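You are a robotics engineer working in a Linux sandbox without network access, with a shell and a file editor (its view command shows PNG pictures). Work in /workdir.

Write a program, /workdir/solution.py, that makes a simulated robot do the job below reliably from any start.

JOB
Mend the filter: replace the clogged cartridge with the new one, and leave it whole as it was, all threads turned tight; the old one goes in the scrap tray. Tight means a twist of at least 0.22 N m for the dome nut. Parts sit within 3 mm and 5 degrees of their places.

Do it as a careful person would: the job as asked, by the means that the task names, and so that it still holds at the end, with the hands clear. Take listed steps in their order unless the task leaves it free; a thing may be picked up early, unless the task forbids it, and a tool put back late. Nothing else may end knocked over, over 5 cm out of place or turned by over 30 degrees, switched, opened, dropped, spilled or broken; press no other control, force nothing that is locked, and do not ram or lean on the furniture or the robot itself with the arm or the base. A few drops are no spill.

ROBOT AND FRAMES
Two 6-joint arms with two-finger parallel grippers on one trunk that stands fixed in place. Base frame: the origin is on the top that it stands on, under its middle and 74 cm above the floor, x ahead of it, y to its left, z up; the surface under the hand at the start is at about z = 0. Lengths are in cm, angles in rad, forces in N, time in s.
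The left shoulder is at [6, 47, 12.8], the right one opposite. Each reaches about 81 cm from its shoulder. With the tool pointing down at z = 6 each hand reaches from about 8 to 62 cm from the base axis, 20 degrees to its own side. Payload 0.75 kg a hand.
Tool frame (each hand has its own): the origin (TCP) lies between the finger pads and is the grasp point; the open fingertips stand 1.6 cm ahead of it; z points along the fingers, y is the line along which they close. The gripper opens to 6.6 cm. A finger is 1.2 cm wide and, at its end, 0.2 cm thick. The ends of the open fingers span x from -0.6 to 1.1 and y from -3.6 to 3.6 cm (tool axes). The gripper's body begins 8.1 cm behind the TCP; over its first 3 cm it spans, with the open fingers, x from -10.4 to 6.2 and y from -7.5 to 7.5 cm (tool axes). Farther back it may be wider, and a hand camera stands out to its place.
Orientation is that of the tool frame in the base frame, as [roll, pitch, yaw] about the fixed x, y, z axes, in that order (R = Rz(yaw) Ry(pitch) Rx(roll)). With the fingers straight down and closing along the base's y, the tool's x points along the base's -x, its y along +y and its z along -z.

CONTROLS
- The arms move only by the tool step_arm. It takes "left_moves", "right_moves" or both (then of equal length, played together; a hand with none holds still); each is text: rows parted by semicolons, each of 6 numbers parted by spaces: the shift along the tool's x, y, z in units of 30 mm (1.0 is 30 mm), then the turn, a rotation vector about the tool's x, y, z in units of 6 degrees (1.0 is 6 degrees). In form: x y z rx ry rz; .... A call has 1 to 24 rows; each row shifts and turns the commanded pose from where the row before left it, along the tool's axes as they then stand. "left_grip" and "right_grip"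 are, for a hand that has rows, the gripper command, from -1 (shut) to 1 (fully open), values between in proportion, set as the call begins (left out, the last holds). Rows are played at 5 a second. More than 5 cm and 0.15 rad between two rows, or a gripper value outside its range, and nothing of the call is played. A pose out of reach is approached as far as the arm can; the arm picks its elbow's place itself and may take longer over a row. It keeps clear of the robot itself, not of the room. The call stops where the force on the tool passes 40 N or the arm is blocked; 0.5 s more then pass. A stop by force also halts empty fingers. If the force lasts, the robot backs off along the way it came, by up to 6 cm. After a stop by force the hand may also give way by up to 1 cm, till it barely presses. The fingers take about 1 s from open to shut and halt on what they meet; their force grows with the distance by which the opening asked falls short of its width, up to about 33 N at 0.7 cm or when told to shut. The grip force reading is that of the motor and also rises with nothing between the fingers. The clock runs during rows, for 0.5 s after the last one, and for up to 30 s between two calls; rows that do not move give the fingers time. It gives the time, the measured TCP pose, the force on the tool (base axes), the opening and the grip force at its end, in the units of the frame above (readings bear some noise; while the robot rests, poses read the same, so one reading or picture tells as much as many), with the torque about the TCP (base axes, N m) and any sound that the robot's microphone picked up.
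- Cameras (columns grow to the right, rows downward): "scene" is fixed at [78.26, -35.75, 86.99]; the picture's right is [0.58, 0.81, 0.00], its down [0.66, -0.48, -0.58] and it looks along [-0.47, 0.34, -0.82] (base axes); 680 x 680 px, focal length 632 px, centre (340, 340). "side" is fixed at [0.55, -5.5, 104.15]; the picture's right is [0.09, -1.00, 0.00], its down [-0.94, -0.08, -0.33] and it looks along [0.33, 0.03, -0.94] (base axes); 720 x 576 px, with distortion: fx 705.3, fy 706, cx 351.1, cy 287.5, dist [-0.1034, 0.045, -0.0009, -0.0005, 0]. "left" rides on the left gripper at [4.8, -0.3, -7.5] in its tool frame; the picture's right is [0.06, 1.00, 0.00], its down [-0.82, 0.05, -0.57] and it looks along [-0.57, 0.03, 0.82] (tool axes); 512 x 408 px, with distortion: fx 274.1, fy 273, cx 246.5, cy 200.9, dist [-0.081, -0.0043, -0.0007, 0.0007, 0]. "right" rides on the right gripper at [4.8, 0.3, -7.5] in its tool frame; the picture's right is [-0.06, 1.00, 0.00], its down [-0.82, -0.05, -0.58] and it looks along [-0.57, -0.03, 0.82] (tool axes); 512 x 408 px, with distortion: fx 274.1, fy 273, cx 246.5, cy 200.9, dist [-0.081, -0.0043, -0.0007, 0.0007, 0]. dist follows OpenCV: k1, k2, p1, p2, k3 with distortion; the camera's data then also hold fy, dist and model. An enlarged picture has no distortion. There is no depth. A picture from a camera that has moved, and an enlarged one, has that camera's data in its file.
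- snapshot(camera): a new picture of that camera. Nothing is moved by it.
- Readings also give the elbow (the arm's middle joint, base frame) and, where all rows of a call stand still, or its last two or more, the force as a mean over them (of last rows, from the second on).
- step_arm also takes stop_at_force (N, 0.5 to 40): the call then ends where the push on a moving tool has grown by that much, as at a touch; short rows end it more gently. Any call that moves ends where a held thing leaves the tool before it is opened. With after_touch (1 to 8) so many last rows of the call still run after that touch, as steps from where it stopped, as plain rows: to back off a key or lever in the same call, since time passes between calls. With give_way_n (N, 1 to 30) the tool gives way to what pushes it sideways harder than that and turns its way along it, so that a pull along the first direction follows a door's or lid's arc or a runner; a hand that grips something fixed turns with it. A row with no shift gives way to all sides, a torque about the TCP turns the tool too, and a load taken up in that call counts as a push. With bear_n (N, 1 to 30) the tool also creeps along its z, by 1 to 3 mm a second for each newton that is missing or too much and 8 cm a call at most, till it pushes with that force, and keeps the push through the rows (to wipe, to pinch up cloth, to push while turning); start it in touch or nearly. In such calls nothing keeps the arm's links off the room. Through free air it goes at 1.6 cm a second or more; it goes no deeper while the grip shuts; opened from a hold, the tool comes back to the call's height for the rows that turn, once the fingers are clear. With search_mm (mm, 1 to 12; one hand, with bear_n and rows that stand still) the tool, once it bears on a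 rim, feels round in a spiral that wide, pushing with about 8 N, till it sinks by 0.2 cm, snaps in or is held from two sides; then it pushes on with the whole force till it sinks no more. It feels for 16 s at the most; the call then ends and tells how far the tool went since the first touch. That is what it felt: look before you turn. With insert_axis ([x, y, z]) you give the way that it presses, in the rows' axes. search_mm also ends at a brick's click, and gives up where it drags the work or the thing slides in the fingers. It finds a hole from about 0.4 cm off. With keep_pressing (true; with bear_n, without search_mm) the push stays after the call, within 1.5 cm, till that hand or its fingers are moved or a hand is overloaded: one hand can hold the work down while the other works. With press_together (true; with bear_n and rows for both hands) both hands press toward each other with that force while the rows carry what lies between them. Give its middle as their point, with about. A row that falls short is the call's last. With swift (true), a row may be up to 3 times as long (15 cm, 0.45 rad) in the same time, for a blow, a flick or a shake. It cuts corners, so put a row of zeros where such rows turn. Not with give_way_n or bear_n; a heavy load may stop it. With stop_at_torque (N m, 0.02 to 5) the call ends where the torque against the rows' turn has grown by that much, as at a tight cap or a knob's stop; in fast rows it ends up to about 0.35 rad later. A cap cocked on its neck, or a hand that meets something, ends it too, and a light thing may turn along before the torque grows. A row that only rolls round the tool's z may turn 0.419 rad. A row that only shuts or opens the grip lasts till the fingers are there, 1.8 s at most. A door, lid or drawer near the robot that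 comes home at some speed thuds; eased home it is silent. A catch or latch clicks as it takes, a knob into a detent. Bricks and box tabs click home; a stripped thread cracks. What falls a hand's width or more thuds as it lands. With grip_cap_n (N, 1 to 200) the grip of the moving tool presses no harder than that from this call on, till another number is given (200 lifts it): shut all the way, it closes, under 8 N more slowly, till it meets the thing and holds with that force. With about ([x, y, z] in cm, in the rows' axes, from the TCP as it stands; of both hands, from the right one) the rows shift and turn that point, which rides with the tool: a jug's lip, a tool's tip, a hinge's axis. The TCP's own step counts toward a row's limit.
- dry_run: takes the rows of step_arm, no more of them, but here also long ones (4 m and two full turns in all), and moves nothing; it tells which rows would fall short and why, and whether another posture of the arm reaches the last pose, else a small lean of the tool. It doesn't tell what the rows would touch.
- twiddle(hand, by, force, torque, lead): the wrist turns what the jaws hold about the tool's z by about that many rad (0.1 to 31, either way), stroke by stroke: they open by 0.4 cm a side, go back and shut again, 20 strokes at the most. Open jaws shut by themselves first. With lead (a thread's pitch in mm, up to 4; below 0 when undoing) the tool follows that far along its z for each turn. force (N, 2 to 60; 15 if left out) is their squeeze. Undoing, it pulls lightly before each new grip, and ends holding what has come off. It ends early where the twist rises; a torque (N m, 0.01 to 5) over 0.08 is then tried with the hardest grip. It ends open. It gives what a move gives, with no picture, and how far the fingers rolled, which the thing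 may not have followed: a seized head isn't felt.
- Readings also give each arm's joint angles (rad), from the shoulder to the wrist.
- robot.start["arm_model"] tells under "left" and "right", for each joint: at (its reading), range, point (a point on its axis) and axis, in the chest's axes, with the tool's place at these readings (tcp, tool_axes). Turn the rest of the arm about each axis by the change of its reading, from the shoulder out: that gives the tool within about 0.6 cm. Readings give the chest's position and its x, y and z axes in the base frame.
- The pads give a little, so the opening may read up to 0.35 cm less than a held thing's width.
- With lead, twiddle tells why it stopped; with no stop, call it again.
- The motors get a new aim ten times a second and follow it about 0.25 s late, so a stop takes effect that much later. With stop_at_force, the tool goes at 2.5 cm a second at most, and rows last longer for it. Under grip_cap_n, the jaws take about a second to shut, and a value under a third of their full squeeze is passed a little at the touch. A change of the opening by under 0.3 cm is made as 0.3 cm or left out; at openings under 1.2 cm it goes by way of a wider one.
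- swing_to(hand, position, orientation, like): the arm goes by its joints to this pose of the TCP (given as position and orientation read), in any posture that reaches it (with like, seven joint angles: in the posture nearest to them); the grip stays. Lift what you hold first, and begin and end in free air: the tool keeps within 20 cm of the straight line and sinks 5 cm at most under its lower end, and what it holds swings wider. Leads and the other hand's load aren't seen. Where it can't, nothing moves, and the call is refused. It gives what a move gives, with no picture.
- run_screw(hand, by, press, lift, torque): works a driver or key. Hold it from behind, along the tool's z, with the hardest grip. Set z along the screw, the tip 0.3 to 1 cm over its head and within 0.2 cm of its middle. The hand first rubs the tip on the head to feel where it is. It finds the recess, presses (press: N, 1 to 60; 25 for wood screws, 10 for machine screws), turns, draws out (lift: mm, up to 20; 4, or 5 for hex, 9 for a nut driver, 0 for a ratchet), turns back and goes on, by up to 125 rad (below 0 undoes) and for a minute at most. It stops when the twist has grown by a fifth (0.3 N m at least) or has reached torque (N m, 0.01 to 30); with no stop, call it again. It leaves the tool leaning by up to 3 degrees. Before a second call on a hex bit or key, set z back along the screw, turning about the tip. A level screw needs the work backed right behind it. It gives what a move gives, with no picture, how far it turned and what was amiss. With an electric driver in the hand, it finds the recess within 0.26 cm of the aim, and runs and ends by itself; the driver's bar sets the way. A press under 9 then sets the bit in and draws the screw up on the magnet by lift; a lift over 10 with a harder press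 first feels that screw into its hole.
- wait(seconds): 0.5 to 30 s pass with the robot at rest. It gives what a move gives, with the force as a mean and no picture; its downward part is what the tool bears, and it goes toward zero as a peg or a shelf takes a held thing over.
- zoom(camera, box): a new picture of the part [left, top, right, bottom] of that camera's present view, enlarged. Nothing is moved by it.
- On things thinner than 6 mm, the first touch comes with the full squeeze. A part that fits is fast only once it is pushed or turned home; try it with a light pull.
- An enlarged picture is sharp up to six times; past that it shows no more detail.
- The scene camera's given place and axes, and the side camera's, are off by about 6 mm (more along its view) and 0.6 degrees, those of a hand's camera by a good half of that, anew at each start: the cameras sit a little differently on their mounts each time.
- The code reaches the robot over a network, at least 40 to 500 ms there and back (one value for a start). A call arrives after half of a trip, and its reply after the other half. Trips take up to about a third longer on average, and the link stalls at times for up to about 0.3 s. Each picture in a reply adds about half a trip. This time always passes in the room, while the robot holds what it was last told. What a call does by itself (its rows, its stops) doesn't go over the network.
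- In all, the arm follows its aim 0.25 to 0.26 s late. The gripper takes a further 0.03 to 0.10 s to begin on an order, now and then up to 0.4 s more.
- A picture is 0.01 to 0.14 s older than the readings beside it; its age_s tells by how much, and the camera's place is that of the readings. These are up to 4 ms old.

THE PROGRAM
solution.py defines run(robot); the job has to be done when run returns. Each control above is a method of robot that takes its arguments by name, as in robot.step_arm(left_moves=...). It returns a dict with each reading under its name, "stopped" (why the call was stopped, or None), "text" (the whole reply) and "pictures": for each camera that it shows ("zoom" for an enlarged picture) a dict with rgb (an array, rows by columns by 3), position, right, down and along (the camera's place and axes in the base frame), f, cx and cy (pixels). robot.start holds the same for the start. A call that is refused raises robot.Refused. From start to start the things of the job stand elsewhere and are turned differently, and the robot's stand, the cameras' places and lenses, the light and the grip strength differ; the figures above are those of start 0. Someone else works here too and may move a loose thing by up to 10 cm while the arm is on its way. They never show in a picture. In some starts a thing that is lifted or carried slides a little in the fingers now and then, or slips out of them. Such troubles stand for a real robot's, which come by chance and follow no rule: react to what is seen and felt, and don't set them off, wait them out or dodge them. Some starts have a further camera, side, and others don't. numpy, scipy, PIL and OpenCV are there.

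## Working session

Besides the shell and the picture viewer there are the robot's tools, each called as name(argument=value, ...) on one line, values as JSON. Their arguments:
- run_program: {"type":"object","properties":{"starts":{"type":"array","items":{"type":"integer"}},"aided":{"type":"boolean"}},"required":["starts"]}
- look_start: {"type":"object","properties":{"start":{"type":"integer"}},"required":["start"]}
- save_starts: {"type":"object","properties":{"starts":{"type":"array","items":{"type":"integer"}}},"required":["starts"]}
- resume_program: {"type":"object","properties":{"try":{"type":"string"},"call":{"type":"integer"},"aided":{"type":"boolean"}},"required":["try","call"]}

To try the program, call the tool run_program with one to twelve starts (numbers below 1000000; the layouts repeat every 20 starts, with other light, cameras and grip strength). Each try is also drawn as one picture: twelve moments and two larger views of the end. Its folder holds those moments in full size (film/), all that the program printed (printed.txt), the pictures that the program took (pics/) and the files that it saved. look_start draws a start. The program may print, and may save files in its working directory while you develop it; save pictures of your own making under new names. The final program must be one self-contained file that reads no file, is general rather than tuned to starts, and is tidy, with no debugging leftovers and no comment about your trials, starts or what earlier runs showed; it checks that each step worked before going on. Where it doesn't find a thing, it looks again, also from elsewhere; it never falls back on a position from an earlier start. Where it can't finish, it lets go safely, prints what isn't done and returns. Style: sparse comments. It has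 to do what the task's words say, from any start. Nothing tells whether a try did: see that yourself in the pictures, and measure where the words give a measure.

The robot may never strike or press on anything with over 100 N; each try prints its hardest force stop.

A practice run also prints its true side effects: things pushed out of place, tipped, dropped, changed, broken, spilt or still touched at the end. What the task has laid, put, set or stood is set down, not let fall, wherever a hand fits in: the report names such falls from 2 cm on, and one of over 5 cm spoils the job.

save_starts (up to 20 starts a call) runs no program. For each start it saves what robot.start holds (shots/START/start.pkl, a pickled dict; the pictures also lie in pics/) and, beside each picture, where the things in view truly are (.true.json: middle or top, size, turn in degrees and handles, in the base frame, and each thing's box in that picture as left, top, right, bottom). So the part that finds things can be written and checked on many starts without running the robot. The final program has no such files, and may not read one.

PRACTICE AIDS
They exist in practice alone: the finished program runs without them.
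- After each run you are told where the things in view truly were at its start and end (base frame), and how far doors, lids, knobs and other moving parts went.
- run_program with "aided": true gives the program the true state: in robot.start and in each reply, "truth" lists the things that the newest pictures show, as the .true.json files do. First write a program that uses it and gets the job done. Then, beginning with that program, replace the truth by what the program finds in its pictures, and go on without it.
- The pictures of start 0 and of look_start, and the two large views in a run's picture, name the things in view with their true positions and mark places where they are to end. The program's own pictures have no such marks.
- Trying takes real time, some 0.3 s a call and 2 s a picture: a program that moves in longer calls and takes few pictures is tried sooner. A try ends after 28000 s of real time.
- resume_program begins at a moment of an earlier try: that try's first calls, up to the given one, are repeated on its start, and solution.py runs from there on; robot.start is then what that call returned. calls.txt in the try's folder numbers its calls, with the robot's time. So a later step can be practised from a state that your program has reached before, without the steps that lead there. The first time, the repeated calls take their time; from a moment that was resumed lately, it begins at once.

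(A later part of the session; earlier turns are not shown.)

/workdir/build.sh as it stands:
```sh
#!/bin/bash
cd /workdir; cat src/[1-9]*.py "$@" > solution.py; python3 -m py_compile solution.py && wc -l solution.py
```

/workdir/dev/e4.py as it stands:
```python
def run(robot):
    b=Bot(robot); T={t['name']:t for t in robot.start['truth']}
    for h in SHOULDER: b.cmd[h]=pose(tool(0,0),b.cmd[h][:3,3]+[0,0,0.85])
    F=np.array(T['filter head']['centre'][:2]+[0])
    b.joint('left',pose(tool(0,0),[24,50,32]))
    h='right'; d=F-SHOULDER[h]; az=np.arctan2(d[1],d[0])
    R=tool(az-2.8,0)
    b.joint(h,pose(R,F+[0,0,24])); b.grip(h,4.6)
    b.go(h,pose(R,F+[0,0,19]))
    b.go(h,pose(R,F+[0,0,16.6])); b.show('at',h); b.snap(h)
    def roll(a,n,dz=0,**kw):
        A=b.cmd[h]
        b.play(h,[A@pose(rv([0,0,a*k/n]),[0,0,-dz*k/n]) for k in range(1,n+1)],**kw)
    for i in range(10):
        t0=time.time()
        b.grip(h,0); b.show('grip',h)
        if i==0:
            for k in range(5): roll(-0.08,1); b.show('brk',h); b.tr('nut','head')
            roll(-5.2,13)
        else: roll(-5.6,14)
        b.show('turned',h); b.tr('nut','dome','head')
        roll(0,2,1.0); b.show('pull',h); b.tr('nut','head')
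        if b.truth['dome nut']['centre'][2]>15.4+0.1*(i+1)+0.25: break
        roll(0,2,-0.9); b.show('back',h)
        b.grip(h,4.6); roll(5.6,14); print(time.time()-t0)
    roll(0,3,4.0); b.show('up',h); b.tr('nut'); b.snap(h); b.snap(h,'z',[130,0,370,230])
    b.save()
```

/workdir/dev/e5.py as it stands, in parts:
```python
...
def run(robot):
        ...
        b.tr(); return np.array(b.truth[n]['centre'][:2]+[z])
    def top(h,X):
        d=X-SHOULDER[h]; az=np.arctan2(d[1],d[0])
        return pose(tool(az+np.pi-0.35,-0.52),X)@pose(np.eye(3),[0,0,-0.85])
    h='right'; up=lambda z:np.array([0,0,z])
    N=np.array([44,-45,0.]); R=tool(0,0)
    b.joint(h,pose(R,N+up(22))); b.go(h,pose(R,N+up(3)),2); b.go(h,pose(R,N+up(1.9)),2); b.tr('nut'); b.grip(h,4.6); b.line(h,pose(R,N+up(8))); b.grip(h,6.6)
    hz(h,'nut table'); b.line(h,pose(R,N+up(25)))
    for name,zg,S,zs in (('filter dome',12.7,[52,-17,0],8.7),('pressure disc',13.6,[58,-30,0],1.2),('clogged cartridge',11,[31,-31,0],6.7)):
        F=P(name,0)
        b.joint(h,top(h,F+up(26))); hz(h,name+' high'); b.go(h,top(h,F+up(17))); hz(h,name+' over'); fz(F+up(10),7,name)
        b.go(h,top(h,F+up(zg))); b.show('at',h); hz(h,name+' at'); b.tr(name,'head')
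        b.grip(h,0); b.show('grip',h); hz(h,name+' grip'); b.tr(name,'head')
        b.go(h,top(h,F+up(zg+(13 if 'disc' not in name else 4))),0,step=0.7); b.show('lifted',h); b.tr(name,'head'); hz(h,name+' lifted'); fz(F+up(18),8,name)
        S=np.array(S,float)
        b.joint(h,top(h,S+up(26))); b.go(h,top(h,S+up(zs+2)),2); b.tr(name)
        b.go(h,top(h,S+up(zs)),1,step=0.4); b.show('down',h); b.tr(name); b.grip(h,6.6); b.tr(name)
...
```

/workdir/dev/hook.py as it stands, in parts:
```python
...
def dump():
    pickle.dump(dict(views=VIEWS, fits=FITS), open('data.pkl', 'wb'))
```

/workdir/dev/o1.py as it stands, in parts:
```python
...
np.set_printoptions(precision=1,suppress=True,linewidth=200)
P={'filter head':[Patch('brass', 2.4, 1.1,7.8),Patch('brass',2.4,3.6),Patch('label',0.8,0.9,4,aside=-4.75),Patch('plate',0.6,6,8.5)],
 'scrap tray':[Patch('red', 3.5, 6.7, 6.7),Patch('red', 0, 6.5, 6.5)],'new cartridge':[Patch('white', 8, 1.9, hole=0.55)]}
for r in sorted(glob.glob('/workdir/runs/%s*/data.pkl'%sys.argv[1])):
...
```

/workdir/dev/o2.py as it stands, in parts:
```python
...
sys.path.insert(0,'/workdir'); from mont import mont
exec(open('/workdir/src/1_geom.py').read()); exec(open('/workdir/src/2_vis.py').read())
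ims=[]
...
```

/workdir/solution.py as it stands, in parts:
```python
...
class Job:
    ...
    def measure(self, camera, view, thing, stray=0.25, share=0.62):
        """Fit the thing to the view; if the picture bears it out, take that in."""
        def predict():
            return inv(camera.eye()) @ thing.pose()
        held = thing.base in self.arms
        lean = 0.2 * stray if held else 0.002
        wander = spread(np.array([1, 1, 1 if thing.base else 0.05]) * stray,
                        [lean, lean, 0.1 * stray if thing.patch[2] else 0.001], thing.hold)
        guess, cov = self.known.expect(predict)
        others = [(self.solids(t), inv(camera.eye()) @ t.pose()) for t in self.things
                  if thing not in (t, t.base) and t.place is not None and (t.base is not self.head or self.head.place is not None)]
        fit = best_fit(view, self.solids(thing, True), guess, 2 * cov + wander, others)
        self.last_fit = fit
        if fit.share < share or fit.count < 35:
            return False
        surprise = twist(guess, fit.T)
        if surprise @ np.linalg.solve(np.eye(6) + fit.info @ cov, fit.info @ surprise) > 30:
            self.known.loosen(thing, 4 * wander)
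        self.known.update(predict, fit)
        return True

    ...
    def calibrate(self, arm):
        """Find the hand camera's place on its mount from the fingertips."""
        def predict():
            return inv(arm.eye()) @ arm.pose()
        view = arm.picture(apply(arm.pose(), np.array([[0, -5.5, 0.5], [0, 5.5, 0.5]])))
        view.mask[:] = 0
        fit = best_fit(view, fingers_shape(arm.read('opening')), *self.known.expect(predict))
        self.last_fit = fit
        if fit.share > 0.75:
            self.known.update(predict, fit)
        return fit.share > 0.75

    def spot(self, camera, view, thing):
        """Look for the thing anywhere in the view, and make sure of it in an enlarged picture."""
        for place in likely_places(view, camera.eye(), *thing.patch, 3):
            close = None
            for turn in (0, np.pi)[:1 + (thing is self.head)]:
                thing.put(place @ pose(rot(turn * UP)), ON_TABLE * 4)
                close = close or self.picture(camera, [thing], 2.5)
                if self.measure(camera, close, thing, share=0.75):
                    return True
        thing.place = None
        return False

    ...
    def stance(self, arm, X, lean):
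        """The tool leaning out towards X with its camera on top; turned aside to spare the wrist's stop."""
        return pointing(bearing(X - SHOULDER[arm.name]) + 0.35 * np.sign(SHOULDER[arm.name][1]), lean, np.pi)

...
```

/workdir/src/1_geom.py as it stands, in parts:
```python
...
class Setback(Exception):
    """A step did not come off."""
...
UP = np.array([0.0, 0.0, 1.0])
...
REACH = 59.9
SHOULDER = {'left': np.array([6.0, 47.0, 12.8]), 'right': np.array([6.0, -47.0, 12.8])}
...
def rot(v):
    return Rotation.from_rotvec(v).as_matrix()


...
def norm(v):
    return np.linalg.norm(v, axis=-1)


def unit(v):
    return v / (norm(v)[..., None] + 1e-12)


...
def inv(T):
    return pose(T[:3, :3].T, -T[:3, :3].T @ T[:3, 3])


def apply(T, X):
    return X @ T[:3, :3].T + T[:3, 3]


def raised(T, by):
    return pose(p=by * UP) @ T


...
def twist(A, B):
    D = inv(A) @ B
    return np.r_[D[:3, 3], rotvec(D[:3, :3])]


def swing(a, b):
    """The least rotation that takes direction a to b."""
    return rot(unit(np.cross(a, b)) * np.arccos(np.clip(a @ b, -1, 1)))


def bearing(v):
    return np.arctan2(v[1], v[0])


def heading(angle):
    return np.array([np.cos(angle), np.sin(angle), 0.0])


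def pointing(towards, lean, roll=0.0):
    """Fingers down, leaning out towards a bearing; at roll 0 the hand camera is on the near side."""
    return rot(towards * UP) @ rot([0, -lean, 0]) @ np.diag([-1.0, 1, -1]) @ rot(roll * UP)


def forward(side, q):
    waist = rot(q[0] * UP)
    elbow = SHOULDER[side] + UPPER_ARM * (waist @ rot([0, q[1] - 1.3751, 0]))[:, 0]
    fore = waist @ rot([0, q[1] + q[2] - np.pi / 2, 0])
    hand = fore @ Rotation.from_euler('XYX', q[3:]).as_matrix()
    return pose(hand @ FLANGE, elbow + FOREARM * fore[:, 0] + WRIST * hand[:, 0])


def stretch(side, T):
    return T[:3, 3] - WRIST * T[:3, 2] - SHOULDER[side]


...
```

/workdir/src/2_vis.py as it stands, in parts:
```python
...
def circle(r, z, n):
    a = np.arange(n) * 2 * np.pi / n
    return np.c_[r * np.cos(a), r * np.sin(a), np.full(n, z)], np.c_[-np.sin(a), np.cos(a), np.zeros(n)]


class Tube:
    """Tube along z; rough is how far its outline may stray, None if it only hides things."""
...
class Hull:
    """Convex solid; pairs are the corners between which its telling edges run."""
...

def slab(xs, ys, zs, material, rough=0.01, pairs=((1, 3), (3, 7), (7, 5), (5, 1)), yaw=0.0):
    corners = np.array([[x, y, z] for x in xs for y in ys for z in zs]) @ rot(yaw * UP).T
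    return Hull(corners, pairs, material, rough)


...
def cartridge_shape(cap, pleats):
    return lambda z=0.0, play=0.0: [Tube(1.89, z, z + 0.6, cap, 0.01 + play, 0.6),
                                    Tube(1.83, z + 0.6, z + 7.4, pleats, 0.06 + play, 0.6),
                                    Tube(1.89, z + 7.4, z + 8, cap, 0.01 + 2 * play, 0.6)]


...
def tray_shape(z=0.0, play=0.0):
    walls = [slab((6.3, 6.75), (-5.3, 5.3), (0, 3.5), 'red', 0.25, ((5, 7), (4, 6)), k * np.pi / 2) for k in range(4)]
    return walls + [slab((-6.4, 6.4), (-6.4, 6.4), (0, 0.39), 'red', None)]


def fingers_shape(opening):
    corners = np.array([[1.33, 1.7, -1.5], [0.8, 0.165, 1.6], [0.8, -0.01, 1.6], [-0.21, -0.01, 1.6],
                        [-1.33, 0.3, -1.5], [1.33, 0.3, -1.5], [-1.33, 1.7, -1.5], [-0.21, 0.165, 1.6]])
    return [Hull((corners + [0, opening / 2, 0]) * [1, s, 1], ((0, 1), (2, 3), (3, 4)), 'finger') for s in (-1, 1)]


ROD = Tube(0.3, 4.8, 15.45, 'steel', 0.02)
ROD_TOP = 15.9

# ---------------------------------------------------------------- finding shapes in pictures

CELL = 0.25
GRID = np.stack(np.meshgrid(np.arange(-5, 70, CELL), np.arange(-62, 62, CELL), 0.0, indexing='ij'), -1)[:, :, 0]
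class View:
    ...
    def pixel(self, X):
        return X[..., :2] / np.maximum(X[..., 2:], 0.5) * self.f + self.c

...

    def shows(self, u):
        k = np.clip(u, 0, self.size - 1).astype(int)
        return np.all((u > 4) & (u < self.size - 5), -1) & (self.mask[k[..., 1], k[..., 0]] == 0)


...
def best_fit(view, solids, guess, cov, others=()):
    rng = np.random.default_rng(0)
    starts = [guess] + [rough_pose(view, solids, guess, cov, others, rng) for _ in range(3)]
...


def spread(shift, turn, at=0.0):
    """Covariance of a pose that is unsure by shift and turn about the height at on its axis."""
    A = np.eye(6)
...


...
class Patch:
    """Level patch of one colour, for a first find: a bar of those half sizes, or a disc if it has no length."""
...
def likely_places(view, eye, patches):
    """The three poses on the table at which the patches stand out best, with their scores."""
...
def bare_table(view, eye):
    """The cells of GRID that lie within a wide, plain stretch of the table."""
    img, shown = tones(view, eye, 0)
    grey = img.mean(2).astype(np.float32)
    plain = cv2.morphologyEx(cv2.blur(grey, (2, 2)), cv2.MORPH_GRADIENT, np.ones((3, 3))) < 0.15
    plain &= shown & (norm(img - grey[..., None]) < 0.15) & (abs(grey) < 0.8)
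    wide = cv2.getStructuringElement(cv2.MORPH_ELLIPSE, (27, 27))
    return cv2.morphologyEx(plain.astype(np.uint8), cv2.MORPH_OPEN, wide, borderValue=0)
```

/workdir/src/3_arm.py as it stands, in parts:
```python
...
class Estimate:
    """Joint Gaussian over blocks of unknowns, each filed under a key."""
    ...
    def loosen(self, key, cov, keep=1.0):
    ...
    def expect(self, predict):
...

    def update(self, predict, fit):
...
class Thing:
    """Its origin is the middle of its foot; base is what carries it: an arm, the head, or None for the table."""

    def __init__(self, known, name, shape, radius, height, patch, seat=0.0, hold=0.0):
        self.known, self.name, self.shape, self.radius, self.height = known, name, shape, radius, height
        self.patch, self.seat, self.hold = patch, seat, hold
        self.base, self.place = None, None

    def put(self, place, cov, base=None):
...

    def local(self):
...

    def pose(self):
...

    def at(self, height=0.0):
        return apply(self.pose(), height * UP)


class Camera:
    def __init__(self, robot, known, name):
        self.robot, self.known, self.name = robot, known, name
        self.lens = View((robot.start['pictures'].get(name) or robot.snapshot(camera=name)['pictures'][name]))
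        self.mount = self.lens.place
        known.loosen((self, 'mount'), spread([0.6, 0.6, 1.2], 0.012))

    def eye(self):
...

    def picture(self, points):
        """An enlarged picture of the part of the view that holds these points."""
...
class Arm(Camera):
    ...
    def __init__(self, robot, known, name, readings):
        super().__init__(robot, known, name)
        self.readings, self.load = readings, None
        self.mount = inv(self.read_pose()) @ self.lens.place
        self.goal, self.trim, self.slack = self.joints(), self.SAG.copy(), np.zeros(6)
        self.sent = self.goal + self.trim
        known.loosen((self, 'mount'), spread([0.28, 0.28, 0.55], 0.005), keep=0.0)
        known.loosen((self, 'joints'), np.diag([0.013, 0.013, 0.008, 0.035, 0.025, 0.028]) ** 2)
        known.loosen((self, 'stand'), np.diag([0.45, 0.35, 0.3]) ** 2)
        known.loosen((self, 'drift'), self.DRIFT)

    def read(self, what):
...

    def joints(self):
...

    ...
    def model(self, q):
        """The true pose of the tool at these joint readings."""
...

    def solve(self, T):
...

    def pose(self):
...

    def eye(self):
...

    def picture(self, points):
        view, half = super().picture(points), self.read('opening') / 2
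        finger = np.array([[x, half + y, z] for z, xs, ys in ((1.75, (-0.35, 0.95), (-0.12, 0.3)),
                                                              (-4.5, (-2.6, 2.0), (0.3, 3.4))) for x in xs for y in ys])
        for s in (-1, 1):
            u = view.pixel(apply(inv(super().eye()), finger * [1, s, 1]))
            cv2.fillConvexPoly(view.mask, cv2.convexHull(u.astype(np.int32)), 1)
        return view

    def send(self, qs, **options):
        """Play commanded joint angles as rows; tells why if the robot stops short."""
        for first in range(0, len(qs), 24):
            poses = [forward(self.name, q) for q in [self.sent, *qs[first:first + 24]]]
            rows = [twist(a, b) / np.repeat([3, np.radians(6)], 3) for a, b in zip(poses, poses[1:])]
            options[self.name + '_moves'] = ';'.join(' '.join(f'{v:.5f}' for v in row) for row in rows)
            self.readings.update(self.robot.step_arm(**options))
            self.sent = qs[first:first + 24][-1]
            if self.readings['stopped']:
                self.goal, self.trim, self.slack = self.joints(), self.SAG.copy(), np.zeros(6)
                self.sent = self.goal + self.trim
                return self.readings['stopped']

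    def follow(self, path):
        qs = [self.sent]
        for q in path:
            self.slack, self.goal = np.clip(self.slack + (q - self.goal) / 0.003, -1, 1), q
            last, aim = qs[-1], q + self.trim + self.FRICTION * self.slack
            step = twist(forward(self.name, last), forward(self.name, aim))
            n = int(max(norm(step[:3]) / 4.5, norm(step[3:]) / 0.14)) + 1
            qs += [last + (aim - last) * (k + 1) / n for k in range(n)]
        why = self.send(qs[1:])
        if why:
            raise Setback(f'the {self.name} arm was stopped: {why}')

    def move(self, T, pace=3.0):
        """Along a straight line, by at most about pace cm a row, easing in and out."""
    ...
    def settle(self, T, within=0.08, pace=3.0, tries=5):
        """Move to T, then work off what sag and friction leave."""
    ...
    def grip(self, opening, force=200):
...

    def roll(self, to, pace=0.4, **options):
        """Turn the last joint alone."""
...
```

View /workdir/my/a3.png

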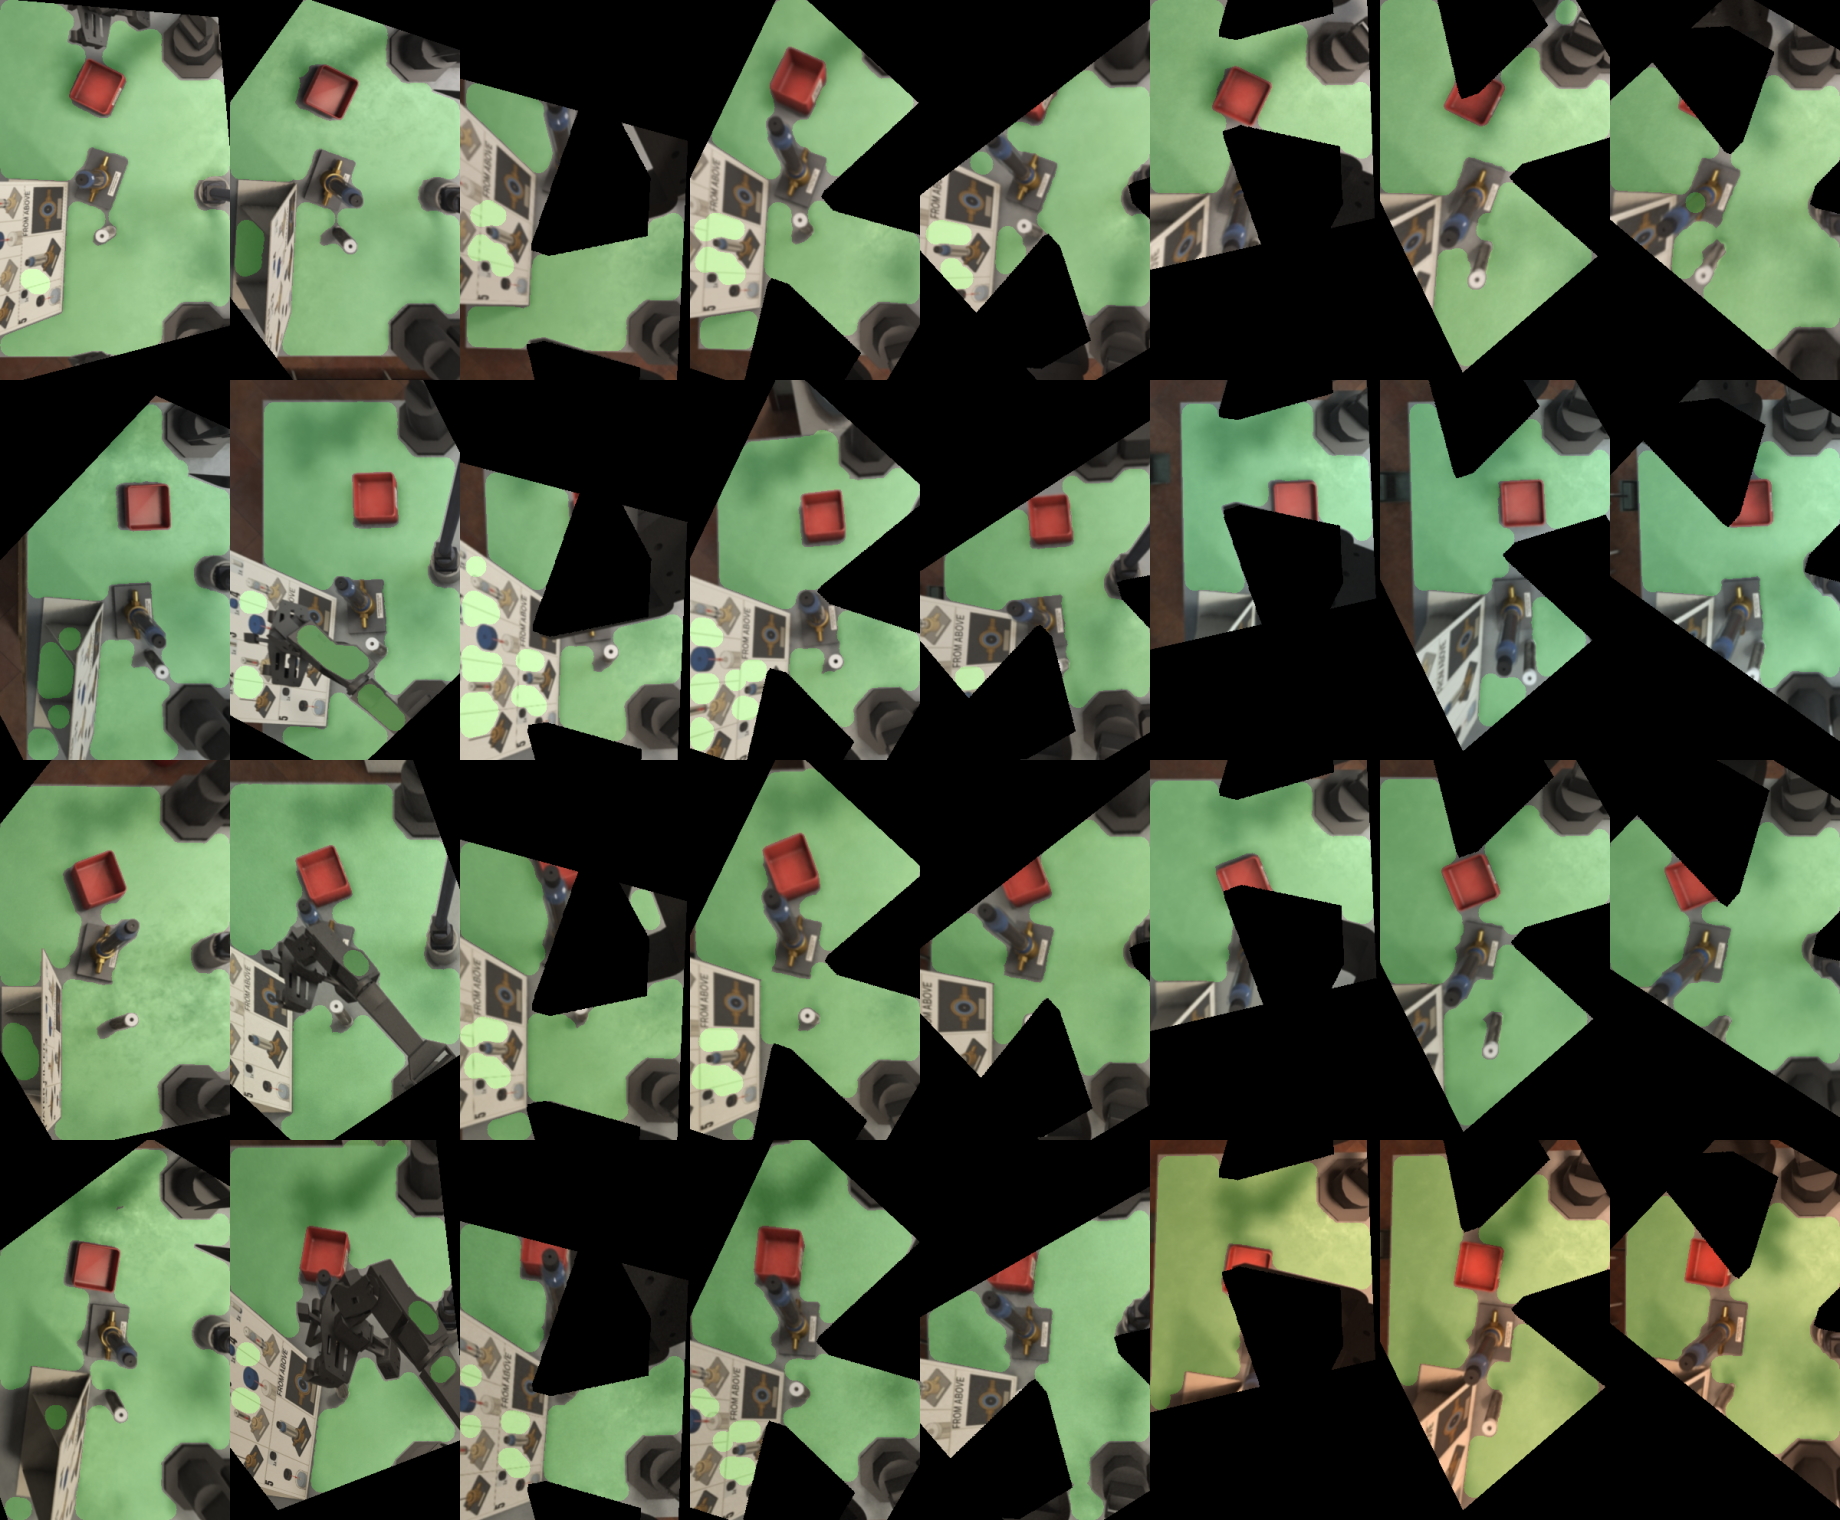

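```bash
cd /workdir && python3 - <<'EOF'
s=open('src/2_vis.py').read()
s=s.replace('''    return cv2.morphologyEx(plain.astype(np.uint8), cv2.MORPH_OPEN, wide, borderValue=0)
''','''    _, piece = cv2.connectedComponents(cv2.morphologyEx(plain.astype(np.uint8), cv2.MORPH_OPEN, wide, borderValue=0))
    return (piece > 0) & (np.bincount(piece.ravel())[piece] * CELL ** 2 > 350)
''')
s=s.replace('''    walls = [slab((6.3, 6.75), (-5.3, 5.3), (0, 3.5), 'red', 0.25, ((5, 7), (4, 6)), k * np.pi / 2) for k in range(4)]
    return walls + [slab((-6.4, 6.4), (-6.4, 6.4), (0, 0.39), 'red', None)]
''','''    return [slab((-7, 7), (-7, 7), (0, 0.39), 'red', None)]
''')
s=s.replace('''def slab(xs, ys, zs, material, rough=0.01, pairs=((1, 3), (3, 7), (7, 5), (5, 1)), yaw=0.0):
    corners = np.array([[x, y, z] for x in xs for y in ys for z in zs]) @ rot(yaw * UP).T
    return Hull(corners, pairs, material, rough)
''','''def slab(xs, ys, zs, material, rough=0.01):
    return Hull([[x, y, z] for x in xs for y in ys for z in zs], ((1, 3), (3, 7), (7, 5), (5, 1)), material, rough)
''')
s=s.replace('''    def shows(self, u):''','''    def hide(self, X):
        cv2.fillConvexPoly(self.mask, cv2.convexHull(self.pixel(X).astype(np.int32)), 1)

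    def shows(self, u):''')
open('src/2_vis.py','w').write(s)

s=open('src/3_arm.py').read()
s=s.replace('''    def __init__(self, known, name, shape, radius, height, patch, seat=0.0, hold=0.0):
        self.known, self.name, self.shape, self.radius, self.height = known, name, shape, radius, height
        self.patch, self.seat, self.hold = patch, seat, hold
''','''    def __init__(self, known, name, shape, radius, height, patches, seat=0.0, hold=0.0):
        self.known, self.name, self.shape, self.radius, self.height = known, name, shape, radius, height
        self.patches, self.seat, self.hold = patches, seat, hold
''')
s=s.replace('''        return apply(self.pose(), height * UP)
''','''        return apply(self.pose(), height * UP)

    def found(self):
        return self.place is not None and (not isinstance(self.base, Thing) or self.base.found())

    def bounds(self, margin=0.0):
        rims = [circle(r + margin, z, 16)[0] for r, z in ((self.radius, 0), (min(self.radius, 3), self.height))]
        return apply(self.pose(), np.concatenate(rims))
''')
old=s[s.index("        view, half = super().picture(points)"):s.index("    def follow(")]
s=s.replace(old,'''        view, half = super().picture(points), self.read('opening') / 2
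        T = view.place @ inv(self.mount)
        self.readings[self.name + '_position'] = T[:3, 3]
        self.readings[self.name + '_orientation'] = Rotation.from_matrix(T[:3, :3]).as_euler('xyz')
        for s in (-1, 1):
            view.hide(apply(inv(super().eye()), (FINGER_BOUNDS + [0, half, 0]) * [1, s, 1]))
        return view

    def send(self, qs, **options):
        """Play commanded joint angles as rows; tells why if the robot stops short."""
        keep = np.exp(-norm((qs[-1] - self.sent) * [3, 3, 2, 1, 1, 0.2]))
        self.known.loosen((self, 'drift'), (1 - keep ** 2) * self.DRIFT, keep)
        for first in range(0, len(qs), 24):
            poses = [forward(self.name, q) for q in [self.sent, *qs[first:first + 24]]]
            rows = [twist(a, b) / np.repeat([3, np.radians(6)], 3) for a, b in zip(poses, poses[1:])]
            options[self.name + '_moves'] = ';'.join(' '.join(f'{v:.5f}' for v in row) for row in rows)
            self.readings.update(self.robot.step_arm(**options))
            self.sent = qs[first:first + 24][-1]
            if self.readings['stopped']:
                self.goal, self.trim, self.slack = self.joints(), self.SAG.copy(), np.zeros(6)
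                self.sent = self.goal + self.trim
                return self.readings['stopped']

''')
s=s.replace("        self.readings, self.load = readings, None\n","        self.readings = readings\n")
open('src/3_arm.py','w').write(s)
s=open('src/2_vis.py').read()
s=s.replace("ROD = Tube(","""FINGER_BOUNDS = np.array([[x, y, z] for z, xs, ys in ((1.75, (-0.35, 0.95), (-0.12, 0.3)),
                                                      (-7.0, (-3.4, 2.2), (0.3, 4.2))) for x in xs for y in ys])
ROD = Tube(""")
open('src/2_vis.py','w').write(s)
EOF
cat > src/4_job.py <<'EOF'
# ---------------------------------------------------------------- looking

ON_TABLE = spread([2.0, 2.0, 0.01], [0.001, 0.001, 0.2])
ON_HEAD = spread([0.1, 0.1, 0.2], [0.01, 0.01, 0.001])
TABLE_CORNERS = np.array([[x, y, z] for x in (5, 60) for y in (-48, 48) for z in (0, 16)], float)


class Bench:
    """The things on the table and the cameras that look at them."""

    def __init__(self, robot):
        known = self.known = Estimate()
        self.readings = dict(robot.start)
        self.left, self.right = self.arms = [Arm(robot, known, side, self.readings) for side in SHOULDER]
        self.fixed = [Camera(robot, known, name) for name in ('side', 'scene') if name in robot.start['pictures']]
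        self.head = Thing(known, 'filter head', head_shape, 10.4, ROD_TOP, [
            Patch('brass', 2.4, 1.1, 7.8), Patch('brass', 2.4, 3.6), Patch('plate', 0.6, 6, 8.5),
            Patch('label', 0.8, 0.9, 4, aside=-4.75)])
        self.tray = Thing(known, 'scrap tray', tray_shape, 9.0, 3.5, [
            Patch('red', 3.5, 6.7, 6.7), Patch('red', 0, 6.5, 6.5)])
        self.old, self.new, self.disc, self.dome, self.nut = self.parts = [Thing(known, *data) for data in (
            ('clogged cartridge', cartridge_shape('tan', 'dirt'), 1.9, 8, [Patch('tan', 8, 1.9, hole=0.55)], 4.8, 6.2),
            ('new cartridge', cartridge_shape('white', 'paper'), 1.9, 8, [Patch('white', 8, 1.9, hole=0.55)], 4.8, 6.2),
            ('pressure disc', disc_shape, 2.35, 1.2, [Patch('blue', 1, 2.35)], 12.8, 1.05),
            ('dome', dome_shape, 2.8, 10.7, [Patch('blue', 0.5, 3.1, hole=2.3)], 4.0, 8.7),
            ('dome nut', nut_shape, 1.63, 1.5, [Patch('nut', 1.2, 1.7)], 14.7, 1.1))]
        self.things = [self.head, self.tray, *self.parts]
        for part in (self.old, self.disc, self.dome, self.nut):
            part.put(pose(p=part.seat * UP), ON_HEAD, self.head)
        self.bare = np.zeros(GRID.shape[:2], bool)

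    def load(self, arm):
        return next((part for part in self.parts if part.base is arm), None)

    def solids(self, thing, whole=False):
        if thing is not self.head:
            return thing.shape()
        parts = [s for part in self.parts if whole and part.base is thing for s in part.shape(part.place[2, 3], 0.06)]
        return thing.shape() + parts + [ROD] * (self.nut.base is not thing)

    def measure(self, camera, view, thing, stray=0.25, share=0.62):
        """Fit the thing to the view; if the picture bears it out, take that in."""
        def predict():
            return inv(camera.eye()) @ thing.pose()
        lean = 0.2 * stray if thing.base in self.arms else 0.002
        wander = spread(np.array([1, 1, 1 if thing.base else 0.05]) * stray,
                        [lean, lean, 0.1 * stray if thing is self.head else 0.001], thing.hold)
        guess, cov = self.known.expect(predict)
        others = [(self.solids(t), inv(camera.eye()) @ t.pose())
                  for t in self.things if t.found() and thing not in (t, t.base)]
        fit = best_fit(view, self.solids(thing, True), guess, 2 * cov + wander, others)
        if fit.share < share or fit.count < 35:
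            return False
        surprise = twist(guess, fit.T)
        if surprise @ np.linalg.solve(np.eye(6) + fit.info @ cov, fit.info @ surprise) > 30:
            self.known.loosen(thing, 4 * wander)
        self.known.update(predict, fit)
        return True

    def look(self, camera, thing):
        """Make sure of a thing near where it is thought to be."""
        if thing is self.tray:
            return self.spot(camera, self.overview(camera), thing)
        view = camera.picture(thing.bounds(1.0))
        return self.measure(camera, view, thing) or self.measure(camera, view, thing, 0.9, 0.7)

    def overview(self, camera):
        view = camera.picture(TABLE_CORNERS)
        if self.load(camera):
            view.hide(apply(inv(camera.eye()), self.load(camera).bounds(0.2)))
        return view

    def spot(self, camera, view, thing):
        """Look for the thing anywhere in the view, and make sure of it in an enlarged picture."""
        for score, place in likely_places(view, camera.eye(), thing.patches):
            thing.put(place, ON_TABLE)
            if score > 0.38 if thing is self.tray else self.measure(camera, camera.picture(thing.bounds(2.5)), thing, share=0.75):
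                return True
        thing.place = thing.base = None
        return False

    def calibrate(self, arm):
        """Find the hand camera's place on its mount from the fingertips."""
        def predict():
            return inv(arm.eye()) @ arm.pose()
        view = arm.picture(apply(arm.pose(), np.array([[0, -5.5, 0.5], [0, 5.5, 0.5]])))
        view.mask[:] = 0
        fit = best_fit(view, fingers_shape(arm.read('opening')), *self.known.expect(predict))
        if fit.share > 0.75:
            self.known.update(predict, fit)
        return fit.share > 0.75

    def stance(self, arm, X, lean):
        """The tool leaning out towards X with its camera on top; turned aside to spare the wrist's stop."""
        return pointing(bearing(X - SHOULDER[arm.name]) + 0.35 * np.sign(SHOULDER[arm.name][1]), lean, np.pi)

    def travel(self, arm, T):
        """Go to T at a height that clears the filter."""
        part, here = self.load(arm), arm.model(arm.goal)
        clear = ROD_TOP + 4 + (part.hold - 1 if part else 1)
        if norm((T - here)[:2, 3]) > 2 or norm(twist(here, T)[3:]) > 0.3:
            if here[2, 3] < clear - 0.5:
                arm.move(raised(here, clear - here[2, 3]))
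            if T[2, 3] < clear - 0.5:
                arm.move(raised(T, clear - T[2, 3]))
        arm.move(T)

    def watch(self, arm, inwards=0.4, out=26):
        X = SHOULDER[arm.name] + out * heading(-inwards * np.sign(SHOULDER[arm.name][1])) + 23 * UP
        T = pose(self.stance(arm, X, 0.8), X)
        if norm(arm.pose()[:3, 3] - X) > 5:
            self.travel(arm, T)

    def survey(self):
        for arm in self.arms:
            self.watch(arm)
        for arm in self.arms:
            calibrated = False
            for inwards in (0.9, 1.3):
                self.watch(arm, inwards)
                calibrated = calibrated or self.calibrate(arm)
                self.scan(arm)
            self.watch(arm)
            if not (calibrated or self.calibrate(arm)):
                raise Setback(f'the {arm.name} camera does not show its fingers')
        for camera in self.fixed:
            self.scan(camera)
        for thing in (self.head, self.tray, self.new):
            self.search(thing)

    def scan(self, camera):
        view = self.overview(camera)
        for thing in self.things:
            if thing.place is None:
                self.spot(camera, view, thing)
        self.bare |= bare_table(view, camera.eye())

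    def search(self, thing):
        if thing.found():
            return
        for arm in self.arms:
            self.watch(arm)
        for camera in self.fixed:
            self.scan(camera)
        for out in (26, 38):
            for arm in self.arms:
                for inwards in (0.6, 0.95, 1.3):
                    if not thing.found():
                        self.watch(arm, inwards, out)
                        self.scan(arm)
                self.watch(arm)
        if not thing.found():
            raise Setback(f'the {thing.name} is nowhere to be seen')


EOF
cat > src/5_work.py <<'EOF'
# ---------------------------------------------------------------- handling

OPEN = 6.6
STROKE = 2.85
PITCH = 0.1


class Job(Bench):
    def grasp(self, arm, part, X, roll=-STROKE):
        """The tool's pose for holding the part upright with its foot at X."""
        if part is self.nut:
            R, pinch = pointing(bearing(X - SHOULDER[arm.name]), 0, roll), [0, 0, 0.9]
        else:
            R, pinch = self.stance(arm, X, self.lean(arm, part)), [0.2, 0, 0.9]
        return pose(R, X + part.hold * UP - R @ pinch)

    def lean(self, arm, part):
        """The lean that sets the camera over the part's axis, or more if the top of the rod calls for it."""
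        camera, top = (inv(arm.pose()) @ arm.eye())[:3, 3], self.head.at(ROD_TOP + part.hold + 2)
        lean = np.clip(np.arctan2(camera[0] - 0.2, 0.9 - camera[2]), 0.42, 0.55)
        while lean < 1.1 and norm(stretch(arm.name, pose(self.stance(arm, top, lean), top))) > REACH:
            lean += 0.01
        return lean

    def carrying(self, arm, X):
        """The tool's pose that sets its load, as it lies in the fingers, upright with its foot at X."""
        part = self.load(arm)
        R, held = self.grasp(arm, part, X)[:3, :3], part.local()
        R = swing(R @ held[:3, 2], UP) @ R
        return pose(R, X - R @ held[:3, 3])

    def make_way(self, arm):
        self.watch(self.left if arm is self.right else self.right)

    def approach(self, arm, thing, aim, heights):
        """Come down on aim() by way of these heights, looking at the thing from each; follow it if it moves."""
        for _ in range(4):
            self.search(thing)
            self.make_way(arm)
            self.travel(arm, raised(aim(), heights[0]))
            for height, lower in zip(heights, [*heights[1:], 0]):
                before = thing.at()
                if not self.look(arm, thing) or norm(thing.at() - before) > 1 + height / 3:
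                    arm.move(raised(arm.model(arm.goal), max(12 - height, 0)))
                    self.spot(arm, self.overview(arm), thing)
                    break
                if height:
                    arm.settle(raised(aim(), height), 0.1 + height / 25)
                arm.settle(raised(aim(), lower), 0.08 + lower / 10, 0.6 + lower / 3)
            else:
                return
        raise Setback(f'the {thing.name} is not where it was seen')

    def clasp(self, arm, part):
        if not -0.6 < arm.grip(0) - 2 * part.radius < 0.3:
            arm.grip(OPEN)
            raise Setback(f'the fingers missed the {part.name}')

    def adopt(self, arm, part):
        part.put(inv(arm.pose()) @ part.pose(), spread(0.12, [0.02, 0.02, 0.001], part.hold), arm)

    def inspect(self, arm):
        """See how the load lies in the fingers."""
        part = self.load(arm)
        if arm.read('opening') < part.radius:
            part.place = part.base = None
            raise Setback(f'the {part.name} slipped out of the fingers')
        if not self.look(arm, part):
            raise Setback(f'the {part.name} does not lie well in the fingers')

    def take(self, arm, part):
        if part is self.nut and part.base is self.head:
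            self.unscrew(arm)
        else:
            self.approach(arm, part.base or part, lambda: self.grasp(arm, part, part.at()), (11, 4, 0))
            self.clasp(arm, part)
        rise = ROD_TOP + 1.2 - part.at()[2] if part.base is self.head else 2
        self.adopt(arm, part)
        arm.move(raised(arm.model(arm.goal), rise), 0.7)
        self.inspect(arm)

    def release(self, arm, place, cov, base=None):
        part = self.load(arm)
        arm.grip(min(2 * part.radius + 1.5, OPEN))
        part.put(place, cov, base)
        arm.move(raised(arm.pose(), part.height - part.hold + 3), 1.0)
        arm.grip(OPEN)

    def set_down(self, arm, X):
        part = self.load(arm)
        self.travel(arm, self.carrying(arm, X + 4.5 * UP))
        self.inspect(arm)
        arm.settle(self.carrying(arm, X + 1.2 * UP), 0.2, 1.0)
        arm.move(self.carrying(arm, X - 0.2 * UP), 0.3)
        self.release(arm, pose(p=np.r_[part.at()[:2], X[2]]), spread([0.25, 0.25, 0.02], 0.001))
        if not self.look(arm, part):
            raise Setback(f'the {part.name} does not stand where it was set down')

    def sweep(self, arm, part, X):
        """Points of the table that the hand covers when it holds the part at X."""
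        back = -self.grasp(arm, self.dome, X)[:2, 2]
        axes = np.array([unit(back), unit(back[::-1] * [1, -1])])
        reach = (-2, 3) if part is self.nut else (-1, 3, 7, 10, 13)
        return X[:2] + np.array([[u, v * (5 if u < 8 else 2)] for u in reach for v in (-1, -0.5, 0, 0.5, 1)]) @ axes

    def parking(self, arm, part):
        """A free place near the filter, out of the way of the steps to come."""
        free = self.bare.copy()
        for thing in self.things:
            if thing.found() and not thing.base:
                free &= norm(GRID - thing.at()) > thing.radius
        if part is self.dome:
            for hand, thing in ((self.right, self.tray), (self.left, self.new), (self.left, self.head), (self.right, self.head)):
                for p in self.sweep(hand, part, thing.at()) if thing.found() else ():
                    free &= norm(GRID[..., :2] - p) > 1
        room = cv2.distanceTransform(np.pad(free, 1).astype(np.uint8), cv2.DIST_L2, 5) * CELL

        def merit(X):
            k = np.clip((self.sweep(arm, part, X) - GRID[0, 0, :2]) / CELL + 1, 0, free.shape).astype(int)
            return min(room[k[:, 0], k[:, 1]].min(), 5) - 0.03 * norm(X - self.head.at())
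        places = GRID[::8, ::8][room[1:-1:8, 1:-1:8] > 5]
        places = places[(abs(norm((places - SHOULDER[arm.name])[:, :2]) - 41) < 13) & (norm(places) > 18)]
        if not len(places):
            raise Setback('there is no free place on the table')
        return max(places, key=merit)

    def park(self, arm, part):
        self.set_down(arm, self.parking(arm, part))

    def scrap(self, arm, part):
        self.set_down(arm, self.tray.at(0.4))

    def unscrew(self, arm):
        nut = self.nut

        def aim():
            return self.grasp(arm, nut, nut.at(), STROKE)
        self.approach(arm, self.head, aim, (7, 2.5, 0))
        for _ in range(14):
            self.clasp(arm, nut)
            arm.roll(-STROKE)
            nut.place = raised(nut.place, PITCH * STROKE / np.pi)
            if nut.place[2, 3] > nut.seat + 0.6:
                return
            arm.grip(5)
            arm.roll(STROKE)
            self.look(arm, self.head)
            arm.settle(aim(), pace=0.5)


EOF
cat >> dev/hook.py <<'EOF'
class Counting:
    def __init__(s, robot, n=0): s.robot, s.n, s.start, s.Refused = robot, n, robot.start, robot.Refused
    def __getattr__(s, name):
        def call(**kw):
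            s.n += 1; return getattr(s.robot, name)(**kw)
        return call
def checkpoint(j, name):
    def key(k): return k.name if isinstance(k, Thing) else (k[0].name, k[1])
    st = dict(n=j.left.robot.n, x=j.known.x, P=j.known.P, slots={key(k): v for k, v in j.known.slots.items()}, bare=j.bare,
              things={t.name: (getattr(t.base, 'name', None), t.place) for t in j.things}, start=START[0],
              arms={a.name: (a.goal, a.trim, a.slack, a.sent) for a in j.arms}, readings={k: v for k, v in j.readings.items() if k != 'pictures'})
    pickle.dump(st, open(name + '.pkl', 'wb')); print('CHECKPOINT', name, 'call', st['n'], 't', j.readings['t'])
START = [None]
def begin(robot, path=None):
    r = Counting(robot)
    if not path:
        START[0] = dict(robot.start); return Job(r)
    st = pickle.load(open('/workdir/runs/' + path + '.pkl', 'rb')); START[0] = r.start = st['start']; r.n = st['n']; j = Job(r)
    by = {o.name: o for o in j.things + j.arms + j.fixed}
    j.known.x, j.known.P, j.bare = st['x'], st['P'], st['bare']
    j.known.slots = {(by[k] if isinstance(k, str) else (by[k[0]], k[1])): v for k, v in st['slots'].items()}
    for t in j.things: t.base, t.place = by.get(st['things'][t.name][0]), st['things'][t.name][1]
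    for a in j.arms: a.goal, a.trim, a.slack, a.sent = st['arms'][a.name]
    j.readings.update(st['readings'])
    return j
EOF
sed -i '/if not VIEWS: print/d' dev/hook.py
cat > dev/t2.py <<'EOF'
def run(robot):
    j = begin(robot)
    try:
        j.survey()
        near = min(j.arms, key=lambda a: norm(j.head.at() - SHOULDER[a.name]))
        j.take(near, j.nut); checkpoint(j, 'nut'); j.park(near, j.nut)
        for p in (j.dome, j.disc):
            j.take(j.right, p); j.park(j.right, p)
        j.take(j.right, j.old); j.scrap(j.right, j.old)
        j.take(j.left, j.new); checkpoint(j, 'new')
    finally: dump()
EOF
./build.sh dev/hook.py dev/t2.py
```

```text
1097 solution.py
```

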